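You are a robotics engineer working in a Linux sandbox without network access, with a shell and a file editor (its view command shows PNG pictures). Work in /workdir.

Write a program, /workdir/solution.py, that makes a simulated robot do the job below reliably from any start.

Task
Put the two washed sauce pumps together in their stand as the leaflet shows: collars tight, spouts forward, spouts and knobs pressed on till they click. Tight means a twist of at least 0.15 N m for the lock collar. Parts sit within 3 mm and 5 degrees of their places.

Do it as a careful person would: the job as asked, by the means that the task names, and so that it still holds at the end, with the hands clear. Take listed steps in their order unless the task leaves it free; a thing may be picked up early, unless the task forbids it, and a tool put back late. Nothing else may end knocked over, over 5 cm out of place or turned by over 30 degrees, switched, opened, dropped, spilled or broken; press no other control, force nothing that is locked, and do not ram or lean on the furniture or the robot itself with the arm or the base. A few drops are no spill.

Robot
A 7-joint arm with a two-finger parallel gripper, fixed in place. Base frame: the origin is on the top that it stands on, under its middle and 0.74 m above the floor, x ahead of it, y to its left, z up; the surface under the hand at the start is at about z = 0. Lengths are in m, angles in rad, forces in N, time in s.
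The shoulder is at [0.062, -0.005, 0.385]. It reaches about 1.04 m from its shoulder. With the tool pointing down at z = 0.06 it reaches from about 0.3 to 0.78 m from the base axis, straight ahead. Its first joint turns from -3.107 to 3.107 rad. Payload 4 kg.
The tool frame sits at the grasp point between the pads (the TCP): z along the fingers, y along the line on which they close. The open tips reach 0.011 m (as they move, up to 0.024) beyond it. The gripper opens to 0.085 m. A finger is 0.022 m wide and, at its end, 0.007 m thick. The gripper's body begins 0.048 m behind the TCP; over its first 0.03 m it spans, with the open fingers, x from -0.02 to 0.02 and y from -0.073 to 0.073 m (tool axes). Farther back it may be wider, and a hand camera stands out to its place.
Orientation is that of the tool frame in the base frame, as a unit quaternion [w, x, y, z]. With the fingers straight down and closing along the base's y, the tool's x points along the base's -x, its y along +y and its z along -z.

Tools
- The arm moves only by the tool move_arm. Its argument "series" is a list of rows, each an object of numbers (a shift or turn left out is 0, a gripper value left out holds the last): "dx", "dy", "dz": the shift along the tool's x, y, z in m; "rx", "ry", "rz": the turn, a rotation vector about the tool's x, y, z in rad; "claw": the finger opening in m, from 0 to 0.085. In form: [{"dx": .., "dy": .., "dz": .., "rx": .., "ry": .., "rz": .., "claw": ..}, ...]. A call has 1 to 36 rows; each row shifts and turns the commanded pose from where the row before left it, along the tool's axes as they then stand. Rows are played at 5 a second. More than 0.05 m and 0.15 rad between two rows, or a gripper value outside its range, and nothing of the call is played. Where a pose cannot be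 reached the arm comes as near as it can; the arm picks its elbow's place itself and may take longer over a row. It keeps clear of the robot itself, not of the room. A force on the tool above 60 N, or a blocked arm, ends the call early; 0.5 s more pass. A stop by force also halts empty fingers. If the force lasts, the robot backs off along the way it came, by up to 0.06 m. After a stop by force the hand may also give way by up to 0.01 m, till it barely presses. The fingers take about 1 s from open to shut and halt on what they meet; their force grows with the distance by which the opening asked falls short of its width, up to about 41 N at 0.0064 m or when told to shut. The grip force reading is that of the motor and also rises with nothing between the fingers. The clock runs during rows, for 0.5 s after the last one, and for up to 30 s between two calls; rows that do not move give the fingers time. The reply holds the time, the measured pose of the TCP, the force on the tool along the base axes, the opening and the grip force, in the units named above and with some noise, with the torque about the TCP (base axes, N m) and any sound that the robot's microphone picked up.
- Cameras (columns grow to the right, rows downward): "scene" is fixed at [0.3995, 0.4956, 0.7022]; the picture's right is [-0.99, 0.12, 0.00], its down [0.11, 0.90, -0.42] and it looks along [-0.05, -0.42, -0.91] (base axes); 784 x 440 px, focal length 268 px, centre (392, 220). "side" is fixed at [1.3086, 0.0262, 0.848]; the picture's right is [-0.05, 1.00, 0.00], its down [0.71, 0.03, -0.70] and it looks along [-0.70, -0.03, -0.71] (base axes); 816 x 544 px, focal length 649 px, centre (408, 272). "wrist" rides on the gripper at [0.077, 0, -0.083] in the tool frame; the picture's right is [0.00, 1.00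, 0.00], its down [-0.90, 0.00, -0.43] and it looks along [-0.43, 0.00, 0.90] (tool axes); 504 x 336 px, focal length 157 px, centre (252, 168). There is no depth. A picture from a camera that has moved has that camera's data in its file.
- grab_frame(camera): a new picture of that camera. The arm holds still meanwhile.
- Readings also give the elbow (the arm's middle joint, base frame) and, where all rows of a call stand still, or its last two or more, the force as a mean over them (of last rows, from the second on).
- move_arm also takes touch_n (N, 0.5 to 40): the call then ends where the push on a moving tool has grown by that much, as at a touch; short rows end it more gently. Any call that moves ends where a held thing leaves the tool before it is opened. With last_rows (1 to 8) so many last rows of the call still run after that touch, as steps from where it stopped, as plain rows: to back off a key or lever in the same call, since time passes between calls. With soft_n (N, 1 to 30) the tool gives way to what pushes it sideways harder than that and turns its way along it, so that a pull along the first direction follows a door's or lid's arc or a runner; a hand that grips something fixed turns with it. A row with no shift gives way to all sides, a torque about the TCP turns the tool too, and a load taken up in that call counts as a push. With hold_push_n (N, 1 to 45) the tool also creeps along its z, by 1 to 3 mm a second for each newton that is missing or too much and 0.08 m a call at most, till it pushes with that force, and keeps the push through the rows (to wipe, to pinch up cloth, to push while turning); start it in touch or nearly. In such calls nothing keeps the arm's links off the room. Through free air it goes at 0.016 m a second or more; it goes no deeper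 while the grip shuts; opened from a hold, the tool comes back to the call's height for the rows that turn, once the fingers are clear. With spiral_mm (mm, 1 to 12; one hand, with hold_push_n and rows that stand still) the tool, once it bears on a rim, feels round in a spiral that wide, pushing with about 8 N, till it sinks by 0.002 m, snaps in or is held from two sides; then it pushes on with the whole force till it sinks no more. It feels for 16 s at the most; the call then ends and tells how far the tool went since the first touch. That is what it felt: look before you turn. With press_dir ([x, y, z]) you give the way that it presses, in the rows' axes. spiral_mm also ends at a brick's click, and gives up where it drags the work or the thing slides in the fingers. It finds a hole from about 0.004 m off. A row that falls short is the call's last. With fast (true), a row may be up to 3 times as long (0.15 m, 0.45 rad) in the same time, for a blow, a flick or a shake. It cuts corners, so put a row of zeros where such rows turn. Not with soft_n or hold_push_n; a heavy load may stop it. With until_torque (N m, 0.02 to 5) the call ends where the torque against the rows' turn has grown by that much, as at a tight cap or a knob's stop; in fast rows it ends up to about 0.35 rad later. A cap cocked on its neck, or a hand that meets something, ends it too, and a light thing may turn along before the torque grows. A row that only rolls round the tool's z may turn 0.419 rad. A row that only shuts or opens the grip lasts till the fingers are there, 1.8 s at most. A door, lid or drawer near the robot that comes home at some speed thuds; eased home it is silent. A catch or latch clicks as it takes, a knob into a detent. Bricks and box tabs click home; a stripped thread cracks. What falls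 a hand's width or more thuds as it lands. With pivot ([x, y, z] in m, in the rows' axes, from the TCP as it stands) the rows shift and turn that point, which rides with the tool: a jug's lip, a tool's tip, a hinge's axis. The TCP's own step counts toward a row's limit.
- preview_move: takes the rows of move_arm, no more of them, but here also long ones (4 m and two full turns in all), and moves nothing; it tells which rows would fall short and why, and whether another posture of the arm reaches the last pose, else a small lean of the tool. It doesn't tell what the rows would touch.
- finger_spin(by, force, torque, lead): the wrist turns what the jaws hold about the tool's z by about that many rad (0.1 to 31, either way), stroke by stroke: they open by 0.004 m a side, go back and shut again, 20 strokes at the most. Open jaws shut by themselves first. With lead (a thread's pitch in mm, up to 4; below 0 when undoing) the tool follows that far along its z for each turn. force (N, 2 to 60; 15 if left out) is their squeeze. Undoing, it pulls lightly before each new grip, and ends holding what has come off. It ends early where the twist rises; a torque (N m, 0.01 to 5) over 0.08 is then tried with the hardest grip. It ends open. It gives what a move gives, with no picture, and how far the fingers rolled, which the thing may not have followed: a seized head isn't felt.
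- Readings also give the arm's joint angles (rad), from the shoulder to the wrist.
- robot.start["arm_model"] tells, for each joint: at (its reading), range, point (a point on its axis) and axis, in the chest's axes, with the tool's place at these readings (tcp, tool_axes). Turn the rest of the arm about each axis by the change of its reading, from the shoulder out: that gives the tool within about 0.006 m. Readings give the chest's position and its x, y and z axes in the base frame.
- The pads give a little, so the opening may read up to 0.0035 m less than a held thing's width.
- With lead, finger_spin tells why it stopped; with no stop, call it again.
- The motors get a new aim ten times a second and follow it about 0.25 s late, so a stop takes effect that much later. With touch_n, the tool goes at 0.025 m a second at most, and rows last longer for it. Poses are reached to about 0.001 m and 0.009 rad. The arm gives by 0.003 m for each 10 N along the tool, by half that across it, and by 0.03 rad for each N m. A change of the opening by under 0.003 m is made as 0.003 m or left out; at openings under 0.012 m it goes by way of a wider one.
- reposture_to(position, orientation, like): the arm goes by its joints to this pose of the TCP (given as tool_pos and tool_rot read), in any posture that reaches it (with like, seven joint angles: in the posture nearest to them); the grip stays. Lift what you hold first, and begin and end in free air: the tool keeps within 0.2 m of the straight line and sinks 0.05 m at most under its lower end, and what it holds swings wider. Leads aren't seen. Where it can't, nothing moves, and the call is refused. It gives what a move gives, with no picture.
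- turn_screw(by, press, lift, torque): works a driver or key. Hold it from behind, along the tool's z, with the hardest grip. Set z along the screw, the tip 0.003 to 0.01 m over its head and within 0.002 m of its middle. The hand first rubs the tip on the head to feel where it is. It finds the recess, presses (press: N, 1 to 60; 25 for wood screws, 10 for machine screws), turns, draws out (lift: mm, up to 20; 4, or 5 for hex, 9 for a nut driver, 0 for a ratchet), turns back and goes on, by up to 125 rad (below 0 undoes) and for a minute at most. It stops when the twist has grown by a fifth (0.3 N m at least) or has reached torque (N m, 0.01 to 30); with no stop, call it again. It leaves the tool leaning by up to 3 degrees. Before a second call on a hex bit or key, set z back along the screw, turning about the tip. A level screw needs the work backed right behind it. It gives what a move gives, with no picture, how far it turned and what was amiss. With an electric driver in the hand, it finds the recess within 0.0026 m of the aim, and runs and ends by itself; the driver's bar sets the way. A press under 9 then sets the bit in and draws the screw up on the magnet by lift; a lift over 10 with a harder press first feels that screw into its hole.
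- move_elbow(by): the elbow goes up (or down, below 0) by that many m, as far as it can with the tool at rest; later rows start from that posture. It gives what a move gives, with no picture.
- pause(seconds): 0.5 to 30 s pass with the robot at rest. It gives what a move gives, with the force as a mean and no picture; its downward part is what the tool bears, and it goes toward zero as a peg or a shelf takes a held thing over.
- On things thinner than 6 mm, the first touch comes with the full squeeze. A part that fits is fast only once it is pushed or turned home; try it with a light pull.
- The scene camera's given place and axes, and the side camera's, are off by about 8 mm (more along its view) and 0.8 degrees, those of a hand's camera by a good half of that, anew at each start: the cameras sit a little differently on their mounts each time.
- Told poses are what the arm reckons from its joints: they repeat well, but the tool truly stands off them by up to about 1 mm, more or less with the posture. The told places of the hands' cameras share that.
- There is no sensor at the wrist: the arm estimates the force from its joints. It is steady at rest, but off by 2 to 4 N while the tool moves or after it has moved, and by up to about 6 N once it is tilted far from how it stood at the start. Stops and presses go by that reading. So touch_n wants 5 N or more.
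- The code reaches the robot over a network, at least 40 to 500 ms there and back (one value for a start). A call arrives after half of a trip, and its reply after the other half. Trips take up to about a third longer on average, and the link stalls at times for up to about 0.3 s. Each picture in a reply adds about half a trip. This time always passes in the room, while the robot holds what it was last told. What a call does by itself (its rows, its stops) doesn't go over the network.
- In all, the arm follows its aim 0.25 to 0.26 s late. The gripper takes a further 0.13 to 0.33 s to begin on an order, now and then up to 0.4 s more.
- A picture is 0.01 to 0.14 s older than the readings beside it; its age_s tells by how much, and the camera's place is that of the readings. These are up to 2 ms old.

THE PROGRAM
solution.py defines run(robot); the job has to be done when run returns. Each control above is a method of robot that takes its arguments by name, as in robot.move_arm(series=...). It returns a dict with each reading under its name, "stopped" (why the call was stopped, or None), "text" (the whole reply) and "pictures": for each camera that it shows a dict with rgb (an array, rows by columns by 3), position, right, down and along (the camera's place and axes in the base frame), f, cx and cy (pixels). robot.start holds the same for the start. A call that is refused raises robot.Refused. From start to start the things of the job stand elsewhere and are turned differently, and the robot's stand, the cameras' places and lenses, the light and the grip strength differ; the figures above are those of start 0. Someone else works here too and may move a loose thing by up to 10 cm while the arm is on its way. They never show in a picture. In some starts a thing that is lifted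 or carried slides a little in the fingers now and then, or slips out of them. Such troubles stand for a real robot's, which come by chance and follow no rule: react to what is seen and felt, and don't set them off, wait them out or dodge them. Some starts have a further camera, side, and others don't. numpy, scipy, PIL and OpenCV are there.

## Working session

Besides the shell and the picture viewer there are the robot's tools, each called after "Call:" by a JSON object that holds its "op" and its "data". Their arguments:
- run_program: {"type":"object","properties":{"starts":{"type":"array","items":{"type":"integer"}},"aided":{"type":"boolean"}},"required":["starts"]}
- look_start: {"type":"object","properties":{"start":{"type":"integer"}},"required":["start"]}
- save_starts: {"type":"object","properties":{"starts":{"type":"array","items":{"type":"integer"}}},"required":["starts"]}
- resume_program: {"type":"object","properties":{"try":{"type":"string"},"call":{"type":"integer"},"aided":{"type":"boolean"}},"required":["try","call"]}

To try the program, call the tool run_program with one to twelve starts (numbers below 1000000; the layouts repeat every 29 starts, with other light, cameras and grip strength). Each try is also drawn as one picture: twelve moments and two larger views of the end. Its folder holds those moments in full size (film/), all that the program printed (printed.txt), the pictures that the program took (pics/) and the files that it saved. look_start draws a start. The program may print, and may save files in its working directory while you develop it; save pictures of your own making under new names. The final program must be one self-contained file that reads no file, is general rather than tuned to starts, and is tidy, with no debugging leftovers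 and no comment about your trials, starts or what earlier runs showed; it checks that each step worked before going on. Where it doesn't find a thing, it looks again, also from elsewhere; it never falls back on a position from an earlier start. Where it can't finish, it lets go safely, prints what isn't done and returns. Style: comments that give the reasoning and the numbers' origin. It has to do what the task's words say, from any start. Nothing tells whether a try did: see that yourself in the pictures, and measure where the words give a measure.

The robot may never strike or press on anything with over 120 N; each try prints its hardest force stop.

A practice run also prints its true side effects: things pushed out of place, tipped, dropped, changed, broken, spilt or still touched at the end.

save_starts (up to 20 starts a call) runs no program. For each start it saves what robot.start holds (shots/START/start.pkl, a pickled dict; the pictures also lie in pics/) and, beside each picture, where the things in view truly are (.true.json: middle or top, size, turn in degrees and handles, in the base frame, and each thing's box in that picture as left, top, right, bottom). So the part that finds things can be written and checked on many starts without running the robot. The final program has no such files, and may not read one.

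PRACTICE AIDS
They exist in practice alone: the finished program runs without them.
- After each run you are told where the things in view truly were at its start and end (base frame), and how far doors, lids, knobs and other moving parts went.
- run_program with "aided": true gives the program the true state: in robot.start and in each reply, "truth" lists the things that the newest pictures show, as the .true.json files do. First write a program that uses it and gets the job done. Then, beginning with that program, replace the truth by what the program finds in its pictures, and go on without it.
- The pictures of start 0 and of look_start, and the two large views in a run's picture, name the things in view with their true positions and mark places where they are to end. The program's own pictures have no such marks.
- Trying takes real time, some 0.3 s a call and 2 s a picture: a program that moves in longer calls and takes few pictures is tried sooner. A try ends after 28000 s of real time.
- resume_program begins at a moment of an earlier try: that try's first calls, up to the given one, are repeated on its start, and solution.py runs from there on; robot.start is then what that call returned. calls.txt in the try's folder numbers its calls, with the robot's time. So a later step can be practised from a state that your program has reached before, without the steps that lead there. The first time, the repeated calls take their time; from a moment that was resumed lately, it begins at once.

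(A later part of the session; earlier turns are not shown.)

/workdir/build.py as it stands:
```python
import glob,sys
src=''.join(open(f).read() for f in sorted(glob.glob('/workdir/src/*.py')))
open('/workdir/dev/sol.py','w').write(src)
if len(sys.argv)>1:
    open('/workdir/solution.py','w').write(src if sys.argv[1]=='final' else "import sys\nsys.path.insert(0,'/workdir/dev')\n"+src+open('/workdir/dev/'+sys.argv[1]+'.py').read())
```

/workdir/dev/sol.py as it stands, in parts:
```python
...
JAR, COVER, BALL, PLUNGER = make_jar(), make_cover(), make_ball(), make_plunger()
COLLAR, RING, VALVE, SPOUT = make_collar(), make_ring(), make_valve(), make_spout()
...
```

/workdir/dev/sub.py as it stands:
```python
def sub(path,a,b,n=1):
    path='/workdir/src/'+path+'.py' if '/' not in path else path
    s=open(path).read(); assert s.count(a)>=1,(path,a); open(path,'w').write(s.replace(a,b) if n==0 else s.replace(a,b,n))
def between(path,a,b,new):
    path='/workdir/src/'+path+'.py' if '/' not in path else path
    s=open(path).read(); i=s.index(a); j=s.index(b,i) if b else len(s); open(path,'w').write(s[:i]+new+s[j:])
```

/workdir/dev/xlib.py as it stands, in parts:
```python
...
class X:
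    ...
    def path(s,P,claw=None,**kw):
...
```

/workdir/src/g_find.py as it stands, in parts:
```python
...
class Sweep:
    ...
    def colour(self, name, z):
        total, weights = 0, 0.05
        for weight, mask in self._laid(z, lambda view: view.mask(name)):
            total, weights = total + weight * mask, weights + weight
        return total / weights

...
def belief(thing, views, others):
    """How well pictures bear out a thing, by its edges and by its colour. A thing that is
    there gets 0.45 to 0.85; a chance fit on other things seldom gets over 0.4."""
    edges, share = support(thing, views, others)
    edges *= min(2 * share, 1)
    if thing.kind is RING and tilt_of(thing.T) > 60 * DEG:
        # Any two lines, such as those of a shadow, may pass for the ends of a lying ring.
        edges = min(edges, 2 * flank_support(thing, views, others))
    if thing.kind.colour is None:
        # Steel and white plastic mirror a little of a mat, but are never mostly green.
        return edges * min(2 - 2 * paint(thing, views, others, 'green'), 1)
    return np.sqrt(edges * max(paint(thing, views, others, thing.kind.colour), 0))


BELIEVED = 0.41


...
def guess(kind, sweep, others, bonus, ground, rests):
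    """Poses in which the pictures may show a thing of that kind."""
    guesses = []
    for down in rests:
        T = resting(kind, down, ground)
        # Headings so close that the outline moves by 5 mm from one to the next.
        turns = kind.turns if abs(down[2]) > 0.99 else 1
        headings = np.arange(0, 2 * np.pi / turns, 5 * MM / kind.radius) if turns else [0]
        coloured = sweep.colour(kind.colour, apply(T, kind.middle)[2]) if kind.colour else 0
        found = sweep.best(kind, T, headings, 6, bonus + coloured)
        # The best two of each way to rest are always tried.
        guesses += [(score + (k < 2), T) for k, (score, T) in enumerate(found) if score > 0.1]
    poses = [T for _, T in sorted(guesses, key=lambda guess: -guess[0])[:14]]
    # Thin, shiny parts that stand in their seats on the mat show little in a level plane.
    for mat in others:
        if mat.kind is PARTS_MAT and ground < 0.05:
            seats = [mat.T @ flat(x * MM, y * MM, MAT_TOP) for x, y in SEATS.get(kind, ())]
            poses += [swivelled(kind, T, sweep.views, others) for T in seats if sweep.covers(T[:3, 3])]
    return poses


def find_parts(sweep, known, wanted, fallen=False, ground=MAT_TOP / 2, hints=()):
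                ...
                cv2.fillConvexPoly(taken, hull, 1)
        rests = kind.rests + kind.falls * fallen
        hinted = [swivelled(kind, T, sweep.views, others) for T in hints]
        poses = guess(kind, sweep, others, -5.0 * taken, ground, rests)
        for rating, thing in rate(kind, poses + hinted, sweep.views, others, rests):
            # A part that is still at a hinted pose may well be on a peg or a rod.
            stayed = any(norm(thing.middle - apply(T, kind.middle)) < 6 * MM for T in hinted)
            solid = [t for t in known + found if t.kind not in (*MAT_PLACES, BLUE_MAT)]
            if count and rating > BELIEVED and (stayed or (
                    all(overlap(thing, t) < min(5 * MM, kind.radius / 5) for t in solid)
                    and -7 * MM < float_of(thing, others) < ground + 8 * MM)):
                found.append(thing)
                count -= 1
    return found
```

```bash
cd /workdir && cat > /tmp/e.py <<'E'
import sys; sys.path.insert(0,'/workdir/dev')
from sub import *
sub('src/g_find.py','''    """How well pictures bear out a thing, by its edges and by its colour. A thing that is
    there gets 0.45 to 0.85; a chance fit on other things seldom gets over 0.4."""''','''    """How well pictures bear out a thing, by its edges and by its colour (0 to 1)."""''')
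sub('src/g_find.py','''BELIEVED = 0.41
''','''def believed(kind):
    """The least rating that counts. A part that is there gets 0.45 to 0.85, and a chance fit on
    other things seldom over 0.4. For the steel parts, with their faint outlines, both are lower."""
    return 0.36 if kind in (COVER, PLUNGER, SPOUT) else 0.41
''')
sub('src/g_find.py','rating > BELIEVED','rating > believed(kind)')
sub('src/g_find.py','''    guesses = []
    for down in rests:''','''    # A spout is little more than a bent line, and many other lines match it as well.
    guesses, count = [], 14 if kind is SPOUT else 6
    for down in rests:''')
sub('src/g_find.py','headings, 6, bonus + coloured','headings, count, bonus + coloured')
sub('src/g_find.py','-guess[0])[:14]]','-guess[0])[:2 * count + 2]]')
E
python3 /tmp/e.py; python3 build.py; sed -n '/^ 68[0-9] /,/^ 8[6-9][0-9] /p' runs/035_start171/log.txt | grep -v "way\|aim" | cut -c1-150; sed -n '/^ 19[0-9] /,/^ 21[0-9] /p' runs/035_start171/log.txt | cut -c1-150;  sed -n '/^ 25[0-9] /,/^ 29[0-9] /p' runs/035_start170/log.txt | cut -c1-150; sed -n '/^2[6-9][0-9] /p' runs/035_start170/moves.txt | tail -8 | cut -c1-200
```

```text
 682 1173 p106 HEARD snap
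 686 1178 p106 == valve in place red  real 1715
 694 1188 p108  seen valve [475.4 93.9 6.9] y-43 t90.0 err[0.4 -1.1 -0.1] b0.65
 696 1201 p108  plan 18.6 w14 lean 15/15 open 36/26 -> stand rest t90
 704 1213 p109  took valve [475.3 93.9 6.9] y-42 t90.0 err[0.3 -1.1 -0.1] moved [-0.1 -0.0 -0.0] w13.2
 708 1217 p110  inhand valve [308.0 379.9 33.0] y-75 t80.0 err[3.0 -6.1 -4.0] d [3.9 -0.0 8.5] [  0.  -10.1  -0. ] s0.40
 711 1221 p111  inhand valve [307.4 378.8 41.7] y-76 t89.6 err[2.4 -5.2 -5.3] d [0.7 -0.0 -0.1] [ 0.  -0.1 -0. ] s0.41
 716 1228 p111  short 0.1 off [0.9 0.4]
 726 1240 p113  seen valve [317.7 378.2 6.9] y-73 t90.0 err[0.7 -0.8 -0.1] b0.68
 728 1254 p113  plan 17.4 w14 lean 0/0 open 36/26 -> stand rest t90
 736 1266 p114  took valve [317.8 378.3 6.9] y-73 t90.0 err[0.8 -0.7 -0.1] moved [0.1 0.1 0.0] w13.2
 740 1269 p115  inhand valve [308.2 379.0 41.3] y-75 t89.8 err[0.2 -0.0 -0.7] d [0.5 0.0 0.1] [-0.  -0.1 -0. ] s0.53
 745 1277 p115  short -0.2 off [0.1 0.4]
 755 1290 p117  seen valve [308.3 378.5 6.9] y-74 t90.0 err[0.3 -0.5 -0.1] b0.65
 757 1306 p117  plan 17.4 w14 lean 0/0 open 36/26 -> stand rest t90
 765 1319 p118  took valve [308.3 378.6 6.9] y-75 t90.0 err[0.3 -0.4 -0.1] moved [0.0 0.1 -0.0] w13.2
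 769 1322 p119  inhand valve [308.0 379.0 41.6] y-75 t90.0 err[1.0 0.0 -0.4] d [0.2 0.0 0.1] [-0.  -0.2 -0. ] s0.52
 774 1329 p119  short -0.3 off [-0.2 0.1]
 785 1342 p121  seen valve [308.5 378.2 6.9] y-74 t90.0 err[1.5 -0.8 -0.1] b0.73
 788 1360 p121  raised [-38.8 134.1 106.9] tool [-0.1 0.0 -0.1]
 791 1364 p121  raised [-1.1 69.1 45.1] tool [0.2 -0.1 0.0]
 793 1366 p121  plan 11.6 w14 lean 60/30 open 36/26 -> parts mat rest t0
 796 1372 p122 ELBOW [-177.5 -38.0 342.0] [-0.4  1.7 -0.9  2.  -0.8  0.1  2.8]
 801 1378 p122  took valve [308.3 378.1 6.9] y-74 t90.0 err[1.3 -0.9 -0.1] moved [-0.2 -0.1 -0.0] w13.2
 802 1380 p122  raised [0.9 2.9 5.0] tool [0.0 -0.1 -0.1]
 805 1385 p122  raised [-17.0 168.9 95.7] tool [0.3 0.1 0.3]
 809 1391 p123  inhand valve [348.8 236.7 53.2] y164 t0.2 err[0.8 -0.3 0.2] d [0.1 -0.0 0.2] [-0. -0. -0.] s0.51
 814 1398 p123  short 0.3 off [0.1 -0.3]
 824 1410 p125  seen valve [350.3 237.4 19.0] y114 t0.0 err[0.3 -0.6 0.0] b0.73
 826 1416 p125  plan 2.6 w14 lean 0/0 open 36/26 -> cover
 834 1429 p126  took valve [350.4 237.3 19.0] y-156 t0.0 err[0.4 -0.7 0.0] moved [-0.0 -0.0 -0.0] w13.2
 836 1431 p126 RECOVER the part slipped out of the fingers
 853 1453 p130  hunted ['valve [584.5 232.7 11.0] y85 t0.0 err[0.5 -2.3 0.0]', 'valve [417.8 209.1 19.0] y49 t0.0 err[-0.2 -0.9 0.0]']
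 861 1464 p132  seen valve [584.4 234.2 11.0] y33 t0.0 err[0.4 -0.8 -0.0] b0.79
 198  306 p31  short 7.2 off [2.5 1.8]
 203  312 p32  inhand cover [580.9 -37.6 202.5] y45 t0.6 err[-0.1 -1.6 0.5] d [-0.5 0.0 4.5] [-0.  -0.2 -0. ] s0.55
 203  312 p32  aim mouth [1.3 1.1 90.0] seat [1.3 1.1 -0.0]
 208  324 p32  short 0.5 off [0.5 0.2]
 216  333 p34  measured
 254  331 p48  took ball [704.3 80.1 8.0] y75 t0.0 err[-0.7 -0.9 -1.0] moved [-0.4 -0.2 -0.0] w16.9
 254  331 p48  way 19 foot [45, 85, 112, 127, 150, 150, 157, 165, 172]
 258  334 p49  inhand ball [504.2 89.0 179.9] y90 t0.5 err[0.2 -1.0 -1.1] d [0.0 -0.0 0.1] [-0. -0.  0.] s0.41
 258  334 p49  aim mouth [0.1 -0.1 1.9] seat [0.1 -0.1 -0.1]
 263  339 p49  short -0.4 off [0.2 0.3]
 264  340 p49 HEARD thud
 271  347 p51  measured cover [515.4 101.7 81.7] y45 t0.5 err[-0.6 -0.3 0.7] off[1.3 -1.0]
 271  347 p51  accept ball [0.0 0.1 8.5] y0 t0.0 rel [-418.2 293.8 -136.3]  
 271  347 p51 == plunger in place red  real 537
 279  355 p53  seen plunger [363.0 118.0 76.6] y-104 t0.4 err[-0.0 0.0 -0.4] b0.55
 281  357 p53  plan 0.0 w12 lean 0/1 open 34/24 -> cover
 289  367 p54 !! take the part slipped out of the fingers
 289  367 p54 RECOVER the part slipped out of the fingers
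 306  392 p58  hunted ['plunger [322.0 158.4 74.8] y128 t0.4 err[1.0 -1.6 -2.2]', 'plunger [361.6 118.7 75.6] y-76 t1.2 err[-0.4 0.7 -1.4]']
 314  403 p60  seen plunger [362.0 117.8 76.1] y-154 t0.1 err[-0.0 -0.2 -0.9] b0.51
 316  405 p60  plan 0.0 w12 lean 0/1 open 34/24 -> cover
 324  415 p61  took plunger [361.9 117.7 75.9] y-64 t0.4 err[-0.1 -0.3 -1.1] moved [-0.1 -0.2 -0.2] w11.9
 324  415 p61  way 36 foot [52, 52, 52, 142, 157, 157, 157, 157, 171]
 328  423 p62  inhand plunger [568.7 33.4 238.6] y90 t0.9 err[-0.3 0.4 -0.4] d [-0.2 -0.0 -0.1] [-0.   0.3 -0. ] s0.45
 328  423 p62  aim mouth [0.3 -0.0 82.0] seat [0.3 -0.0 -0.0]
 334  433 p62  short -0.9 off [-0.2 -0.4]
 342  441 p64  measured cover [581.0 34.2 81.2] y45 t0.7 err[-0.0 -0.8 0.2] off[-0.5 1.7]
 342  441 p64  accept plunger [568.6 21.3 122.5] y90 t0.3 err[0.6 0.3 -0.5] rel [-0.9 -0.1 -0.3]  b0.38
 342  441 p64 == plunger in place yel  real 652
 350  449 p66  seen plunger [321.0 159.8 75.8] y21 t0.5 err[0.0 -0.2 -1.2] b0.61
 352  451 p66  plan 0.0 w12 lean 0/1 open 34/24 -> cover
 360  461 p67 !! take the part slipped out of the fingers
 360  461 p67 RECOVER the part slipped out of the fingers
 377  481 p71  hunted ['plunger [321.3 159.7 75.9] y-71 t5.0 err[0.3 -0.3 -1.1]']
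 385  492 p73  seen plunger [320.8 160.3 76.3] y-39 t0.4 err[-0.2 0.3 -0.7] b0.53
 387  494 p73  plan 0.0 w12 lean 0/1 open 34/24 -> cover
 395  504 p74  took plunger [320.9 160.2 76.2] y96 t0.2 err[-0.1 0.2 -0.8] moved [0.2 0.0 -0.2] w11.5
 395  504 p74  way 19 foot [52, 52, 52, 52, 102, 142, 157, 164, 171]
 399  508 p75  inhand plunger [503.9 99.8 239.5] y91 t0.6 err[-0.1 -0.2 -0.5] d [0.2 -0.0 -0.0] [-0.   0.3 -0. ] s0.48
 399  508 p75  aim mouth [0.3 0.1 82.0] seat [0.3 0.1 -0.0]
 402  516 p75  short -0.8 off [-0.2 0.6]
 410  523 p77  measured cover [515.6 102.1 81.5] y45 t0.5 err[-0.4 0.1 0.5] off[1.6 -0.9]
 410  523 p77  accept plunger [502.9 89.5 121.9] y90 t0.5 err[-0.1 -0.5 -1.1] rel [-1.4 -0.0 -1.0]  b0.38
 410  523 p77 == collar in place red  real 758
 418  530 p79  seen collar [364.5 241.2 17.0] y122 t0.0 err[0.5 0.2 0.0] b0.70
 420  534 p79  plan 0.0 w43 lean 0/1 open 65/55 -> cover
 428  545 p80  took collar [364.2 241.4 17.1] y137 t0.0 err[0.2 0.4 0.1] moved [-0.3 0.2 0.0] w42.8
 428  545 p80  way 29 foot [53, 53, 73, 112, 152, 202, 217, 217, 226]
 432  549 p81  inhand collar [569.6 43.8 235.1] y90 t1.1 err[0.6 0.8 -0.9] d [-0.5 0.0 0.3] [-0.   0.4 -0. ] s0.59
 432  549 p81  aim mouth [0.2 0.3 64.0] seat [0.4 0.1 -0.0]
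 453  572 p81  short -0.8 off [-1.4 0.0]
 461  580 p83  measured cover [581.1 34.7 81.6] y45 t0.7 err[0.1 -0.3 0.6] off[-0.1 2.0]
 461  580 p83  accept collar [568.4 22.2 135.5] y90 t1.5 err[0.4 0.2 -0.5] rel [-1.6 -0.1 -1.2]  b0.72
 461  580 p83 == collar tight red  real 867
 477  668 p85  measured cover [581.8 34.5 81.7] y46 t0.7 err[-0.2 -0.5 0.7] off[0.3 1.4]
 477  668 p85  collar high -0.4
 477  668 p85 == centred red  real 1058
 477  668 p85 == collar in place yel  real 1058
 485  676 p87  seen collar [419.3 288.0 17.0] y85 t0.0 err[0.3 -0.0 0.0] b0.66
 487  679 p87  plan 0.0 w43 lean 0/1 open 65/55 -> cover
 495  690 p88  took collar [419.3 288.0 17.0] y145 t0.0 err[0.3 0.0 0.0] moved [0.1 0.0 0.0] w42.5
 495  690 p88  way 23 foot [53, 53, 58, 105, 128, 153, 203, 218, 226]
 499  694 p89  inhand collar [505.3 100.4 235.0] y91 t0.4 err[0.3 0.4 0.0] d [-0.4 0.0 0.3] [0.  0.4 0. ] s0.63
 499  694 p89  aim mouth [0.3 -0.7 64.0] seat [0.2 0.2 -0.0]
 505  703 p89  short -0.6 off [-0.3 -0.6]
 513  711 p91  measured cover [516.6 101.6 81.7] y45 t0.5 err[0.6 0.6 0.7] off[2.0 -1.9]
 513  711 p91  accept collar [504.0 88.5 135.5] y90 t1.1 err[0.0 -0.5 -0.5] rel [-1.2 -0.1 -1.0]  b0.72
 513  711 p91 == collar tight yel  real 1113
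 529  800 p93  measured cover [513.9 103.0 81.5] y45 t0.5 err[-0.1 1.0 0.5] off[1.0 0.9]
 529  800 p93  collar high 0.8
 529  800 p93 == centred yel  real 1265
 529  800 p93 == ring in place red  real 1265
 537  809 p95  seen ring [397.5 31.4 8.0] y95 t0.0 err[0.5 0.4 -0.0] b0.68
 539  812 p95  plan 0.2 w24 lean 0/1 open 46/36 -> cover
 547  822 p96  took ring [397.5 31.5 8.0] y-85 t0.0 err[0.5 0.5 -0.0] moved [-0.1 0.0 -0.0] w23.0
 547  822 p96  way 34 foot [45, 75, 104, 119, 179, 179, 194, 209, 226]
 551  830 p97  inhand ring [570.1 24.0 233.8] y91 t1.1 err[0.1 -0.0 -0.2] d [-0.7 0.0 0.0] [ 0.   0.2 -0. ] s0.52
 551  830 p97  aim mouth [-0.3 -1.0 50.0] seat [0.0 -0.0 0.0]
 556  838 p97  short -1.1 off [-0.0 -0.9]
 564  846 p99  measured cover [582.0 34.3 81.8] y46 t0.7 err[-0.0 -0.7 0.8] off[0.3 1.1]
 564  846 p99  accept ring [570.0 21.6 148.1] y91 t0.6 err[-0.0 -0.4 -0.9] rel [-1.1 -0.3 -1.9]  b0.59
 564  846 p99 == ring in place yel  real 1322
 572  854 p101  seen ring [339.2 423.7 8.0] y41 t0.0 err[0.2 -0.3 -0.0] b0.69
 574  857 p101  plan 0.2 w24 lean 0/0 open 46/36 -> cover
 582  867 p102  took ring [339.3 423.7 8.0] y-154 t0.0 err[0.3 -0.3 -0.0] moved [0.0 0.1 -0.0] w24.1
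 582  867 p102  way 34 foot [44, 52, 59, 59, 59, 114, 154, 209, 226]
 586  873 p103  inhand ring [500.5 89.9 234.3] y90 t0.6 err[-0.5 -0.1 0.3] d [-0.2 0.0 0.0] [-0.   0.1 -0. ] s0.58
 586  873 p103  aim mouth [-1.0 -1.5 50.0] seat [-0.3 -0.1 -0.0]
 590  879 p103  short -0.8 off [0.4 -0.5]
 598  888 p105  measured cover [513.5 102.9 81.7] y45 t0.5 err[-0.5 0.9 0.7] off[0.6 1.1]
 598  888 p105  accept ring [500.9 89.5 147.7] y90 t0.3 err[-0.1 -0.5 -1.3] rel [-1.4 -0.2 -1.9]  b0.60
 598  888 p105 == red knob in place red  real 1372
 606  895 p107  seen red knob [367.7 339.7 21.0] y-67 t0.0 err[-0.3 -0.3 -0.0] b0.81
 608  898 p107  plan 0.0 w36 lean 0/1 open 58/48 -> cover
 616  908 p108  took red knob [367.6 339.6 21.0] y143 t0.0 err[-0.4 -0.4 0.0] moved [-0.1 -0.1 0.0] w35.6
 616  908 p108  way 35 foot [52, 52, 52, 57, 142, 165, 187, 217, 226]
 620  913 p109  inhand red knob [569.7 33.8 240.7] y91 t0.7 err[0.7 -0.2 -0.3] d [-0.0 0.0 0.2] [-0. -0.  0.] s0.47
 620  913 p109  aim mouth [-0.4 -1.2 8.0] seat [0.3 -0.1 0.0]
 646  938 p109  short -0.7 off [-1.0 -0.7]
 654  946 p111  measured cover [581.1 33.9 81.9] y45 t0.7 err[0.1 -0.1 0.9] off[-0.6 1.5]
 654  946 p111  accept red knob [568.3 21.1 196.4] y91 t0.5 err[0.3 0.1 0.4] rel [-2.3 -0.2 -0.6]  b0.76
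 654  946 p111 == knob pressed on red  real 1465
 662  956 p111 HEARD snap
 667  961 p111 == yellow knob in place yel  real 1504
 675  969 p113  seen yellow knob [419.3 193.3 21.0] y-86 t0.0 b0.84
 677  972 p113  plan 0.0 w36 lean 0/0 open 58/48 -> cover
 685  982 p114  took yellow knob [419.4 193.4 21.0] y109 t0.0 moved [0.0 0.1 -0.0] w36.0
 685  982 p114  way 17 foot [53, 83, 98, 128, 143, 178, 217, 226, 226]
 689  985 p115  inhand yellow knob [501.2 100.3 239.4] y90 t0.7 d [0.1 -0.0 0.1] [-0.  -0.1  0. ] s0.44
 689  985 p115  aim mouth [-1.1 -0.7 8.0] seat [-0.0 0.1 -0.0]
 700  997 p115  short 2.0 off [-0.2 -0.2]
 708 1004 p117  measured cover [513.4 102.6 81.6] y44 t0.5 err[0.4 0.6 0.6] off[0.3 1.0]
 708 1004 p117  accept yellow knob [501.4 89.4 196.4] y90 t0.2 rel [-0.9 -0.1 -0.0]  b0.76
 708 1004 p117 == knob pressed on yel  real 1569
 716 1014 p117 HEARD snap
 720 1018 p117 == valve in place red  real 1606
 728 1026 p119  seen valve [574.2 274.9 11.0] y-62 t0.0 err[0.2 -0.1 0.0] b0.77
 730 1034 p119  plan 2.6 w14 lean 0/1 open 36/26 -> cover
 735 1042 p120  took valve [574.0 274.6 11.0] y148 t0.0 err[0.0 -0.4 0.0] moved [-0.1 -0.2 0.0] w13.3
 735 1042 p120  way 23 foot [45, 45, 60, 90, 112, 127, 150, 180, 164]
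 739 1046 p121  inhand valve [606.5 67.8 174.8] y76 t0.7 err[0.5 -0.2 -0.2] d [-0.4 -0.0 0.0] [-0.  -0.1 -0. ] s0.45
 739 1046 p121  aim mouth [0.6 -0.0 8.7] seat [0.6 -0.0 -0.0]
 750 1058 p121  short -0.9 off [0.8 0.5]
 761 1070 p123  measured cover [581.6 33.7 81.9] y45 t0.7 err[-0.4 -0.3 0.9] off[-0.4 0.9]
 761 1070 p123  accept valve [605.7 57.6 132.0] y76 t0.6 err[0.7 0.6 1.0] rel [1.5 -0.6 0.5]  b0.67
 761 1070 p123 == valve in place yel  real 1712
 769 1079 p125  seen valve [435.0 403.9 19.0] y-5 t0.0 err[-0.0 -0.1 0.0] b0.71
 771 1086 p125  plan 2.6 w14 lean 0/0 open 36/26 -> cover
 779 1097 p126  took valve [434.8 403.8 19.0] y175 t0.0 err[-0.2 -0.2 0.0] moved [-0.2 0.0 0.0] w13.3
 779 1097 p126  way 26 foot [52, 52, 52, 52, 62, 112, 142, 165, 164]
 783 1102 p127  inhand valve [539.1 134.4 175.6] y75 t0.4 err[0.1 0.4 -0.4] d [-0.2 -0.0 0.1] [-0.  -0.1 -0. ] s0.45
 783 1102 p127  aim mouth [0.9 0.4 8.6] seat [0.9 0.4 -0.1]
 794 1114 p127  short -1.1 off [0.1 0.4]
 805 1126 p129  measured cover [514.7 102.8 81.5] y45 t0.5 err[0.7 0.8 0.5] off[1.3 0.2]
 805 1126 p129  accept valve [538.1 125.4 132.2] y74 t0.2 err[0.1 0.4 1.2] rel [0.6 -0.2 0.8]  b0.71
 805 1126 p129 == spout forward and pressed on red  real 1798
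 813 1133 p131  seen spout [284.1 203.6 39.3] y45 t0.8 err[0.1 -0.4 -0.7] b0.51
 815 1143 p131  plan 0.7 w11 lean 1/1 open 33/23 -> cover
 823 1154 p132  took spout [284.0 203.7 39.2] y45 t0.8 err[-0.0 -0.3 -0.8] moved [-0.2 0.1 -0.0] w10.8
 823 1154 p132  way 36 foot [53, 53, 53, 93, 143, 198, 233, 233, 177]
 827 1158 p133  inhand spout [622.2 74.4 207.3] y45 t0.6 err[0.2 -0.6 -0.7] d [0.4 0.2 -0.0] [0.  0.  0.5] s0.37
 827 1158 p133  aim mouth [0.2 0.6 21.0] seat [0.2 0.6 -0.0]
 832 1165 p133  short 0.4 off [0.5 0.3]
 833 1167 p133 HEARD snap
 844 1177 p135  measured cover [582.8 33.0 81.9] y47 t0.6 err[0.8 -1.0 0.9] off[-0.0 -0.4]
 844 1177 p135  accept spout [622.5 74.5 150.4] y44 t3.5 err[0.5 -0.5 -1.6] rel [0.8 -1.4 -1.6] -3.4 b0.47
 844 1177 p135 == spout forward and pressed on yel  real 1874
 853 1187 p137  seen spout [145.7 374.1 13.1] y169 t107.7 b0.56
 856 1200 p137  raised [-106.2 50.0 74.9] tool [0.7 0.6 0.9]
 858 1202 p137  plan 15.1 w30 lean 50/60 open 52/42 -> cover rest t0
 866 1212 p138  took spout [146.0 374.2 13.0] y169 t107.7 moved [0.3 0.1 -0.1] w29.5
 866 1212 p138  way 41 foot [44, 26, 29, 29, 48, 92, 146, 206, 177]
 870 1220 p139  inhand spout [561.2 124.5 209.5] y-1 t0.3 d [-0.0 0.1 0.1] [-0.6  0.4  0.3] s0.53
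 870 1220 p139  aim mouth [-0.5 0.2 20.9] seat [-0.5 0.2 -0.1]
 875 1225 p139  short 0.5 off [0.4 0.0]
 879 1231 p139  raised [120.9 -91.8 104.2] tool [0.2 -0.5 -0.3]
 887 1238 p141  seen spout [562.7 126.0 152.5] y-1 t2.1 b0.60
 893 1246 p143  measured cover [513.9 102.6 81.6] y45 t0.5 err[-0.1 0.6 0.6] off[0.6 0.6]
 893 1246 p143  accept spout [562.8 125.9 152.0] y-1 t3.6 rel [0.5 -0.6 0.9] -45.8 b0.55
 895 1251 p143  plan 0.3 w11 lean 0/0 open 33/23 -> cover
 903 1261 p144  took spout [562.4 124.8 152.9] y-2 t1.4 moved [1.5 0.3 0.9] w10.8
 906 1265 p145  inhand spout [554.2 142.3 162.6] y45 t0.8 d [0.5 -0.1 0.1] [ 0.  -0.6 -0.2] s0.38
 906 1265 p145  aim mouth [-0.1 -0.1 11.0] seat [-0.1 -0.1 0.0]
 911 1270 p145  short 1.2 off [0.7 -0.2]
 912 1273 p145 HEARD snap
 923 1285 p147  measured cover [513.8 101.9 81.5] y45 t0.5 err[-0.2 -0.1 0.5] off[0.0 0.2]
 923 1285 p147  accept spout [554.6 141.7 151.1] y45 t1.6 rel [1.0 -1.1 -1.0] -0.3 b0.54
 923 1285 p147 == centred at the end red  real 2043
 926 1296 p147  raised [53.2 181.8 95.2] tool [-0.1 0.1 0.0]
 928 1297 p147  plan 4.6 w62 lean 44/44 open 84/74 -> cover
 943 1316 p149  measured cover [582.4 33.7 81.7] y44 t0.0 err[-0.6 -0.3 0.7] off[0.8 0.6]
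 943 1316 p149 == centred at the end yel  real 2086
 945 1318 p149 end real 2088
287 364.1 move_arm 1  [362.7 118.5 146.4] F [-0.5, -0.3, 0.9] M [0.0, 0.02, 0.13] w33.8 e [0.26, 0.08, 0.75] j [2.2, -0.1, 0.4, -1.8]   
288 365.6 move_arm 1  [362.6 118.5 146.3] F [-0.4, -0.3, 0.8] M [0.0, 0.06, 0.12] w11.9 e [0.26, 0.08, 0.75] j [2.2, -0.1, 0.4, -1.8]   
289 366.9 move_arm 5  [363.2 118.3 189.0] F [0.0, -0.2, 0.4] M [-0.01, -0.07, -0.05] w0.0 e [0.22, 0.06, 0.77] j [2.2, -0.1, 0.5, -1.9]  stopped in row 5: the held thing left the tool; the commanded p
290 368.1 move_arm 1  [363.2 118.2 188.9] F [-0.6, -0.6, 0.7] M [0.11, -0.2, -0.03] w20.2 e [0.22, 0.06, 0.77] j [2.2, -0.1, 0.5, -1.9]   
292 373.8 move_arm 23  [275.4 219.0 154.2] F [2.7, 1.2, 2.0] M [-0.28, 0.6, -0.01] w20.2 e [0.17, 0.27, 0.69] j [2.1, 0.9, 1.0, -1.1]   
293 374.8 pause 0 {'seconds': 0.5} [275.4 219.1 154.5] F [2.7, 1.3, 2.0] M [-0.31, 0.59, -0.03] w20.2 e [0.17, 0.27, 0.69] j [2.1, 0.9, 1.0, -1.1]   
296 380.2 move_arm 22  [262.3 205.1 154.6] F [2.7, 2.3, 0.4] M [-0.33, 0.41, -0.06] w20.2 e [0.28, 0.25, 0.65] j [2.2, 1.1, 1.3, 1.2]   
297 381.2 pause 0 {'seconds': 0.5} [262.3 205.3 154.7] F [2.7, 2.3, 0.3] M [-0.33, 0.39, -0.05] w20.2 e [0.28, 0.25, 0.65] j [2.2, 1.1, 1.3, 1.2]   
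```

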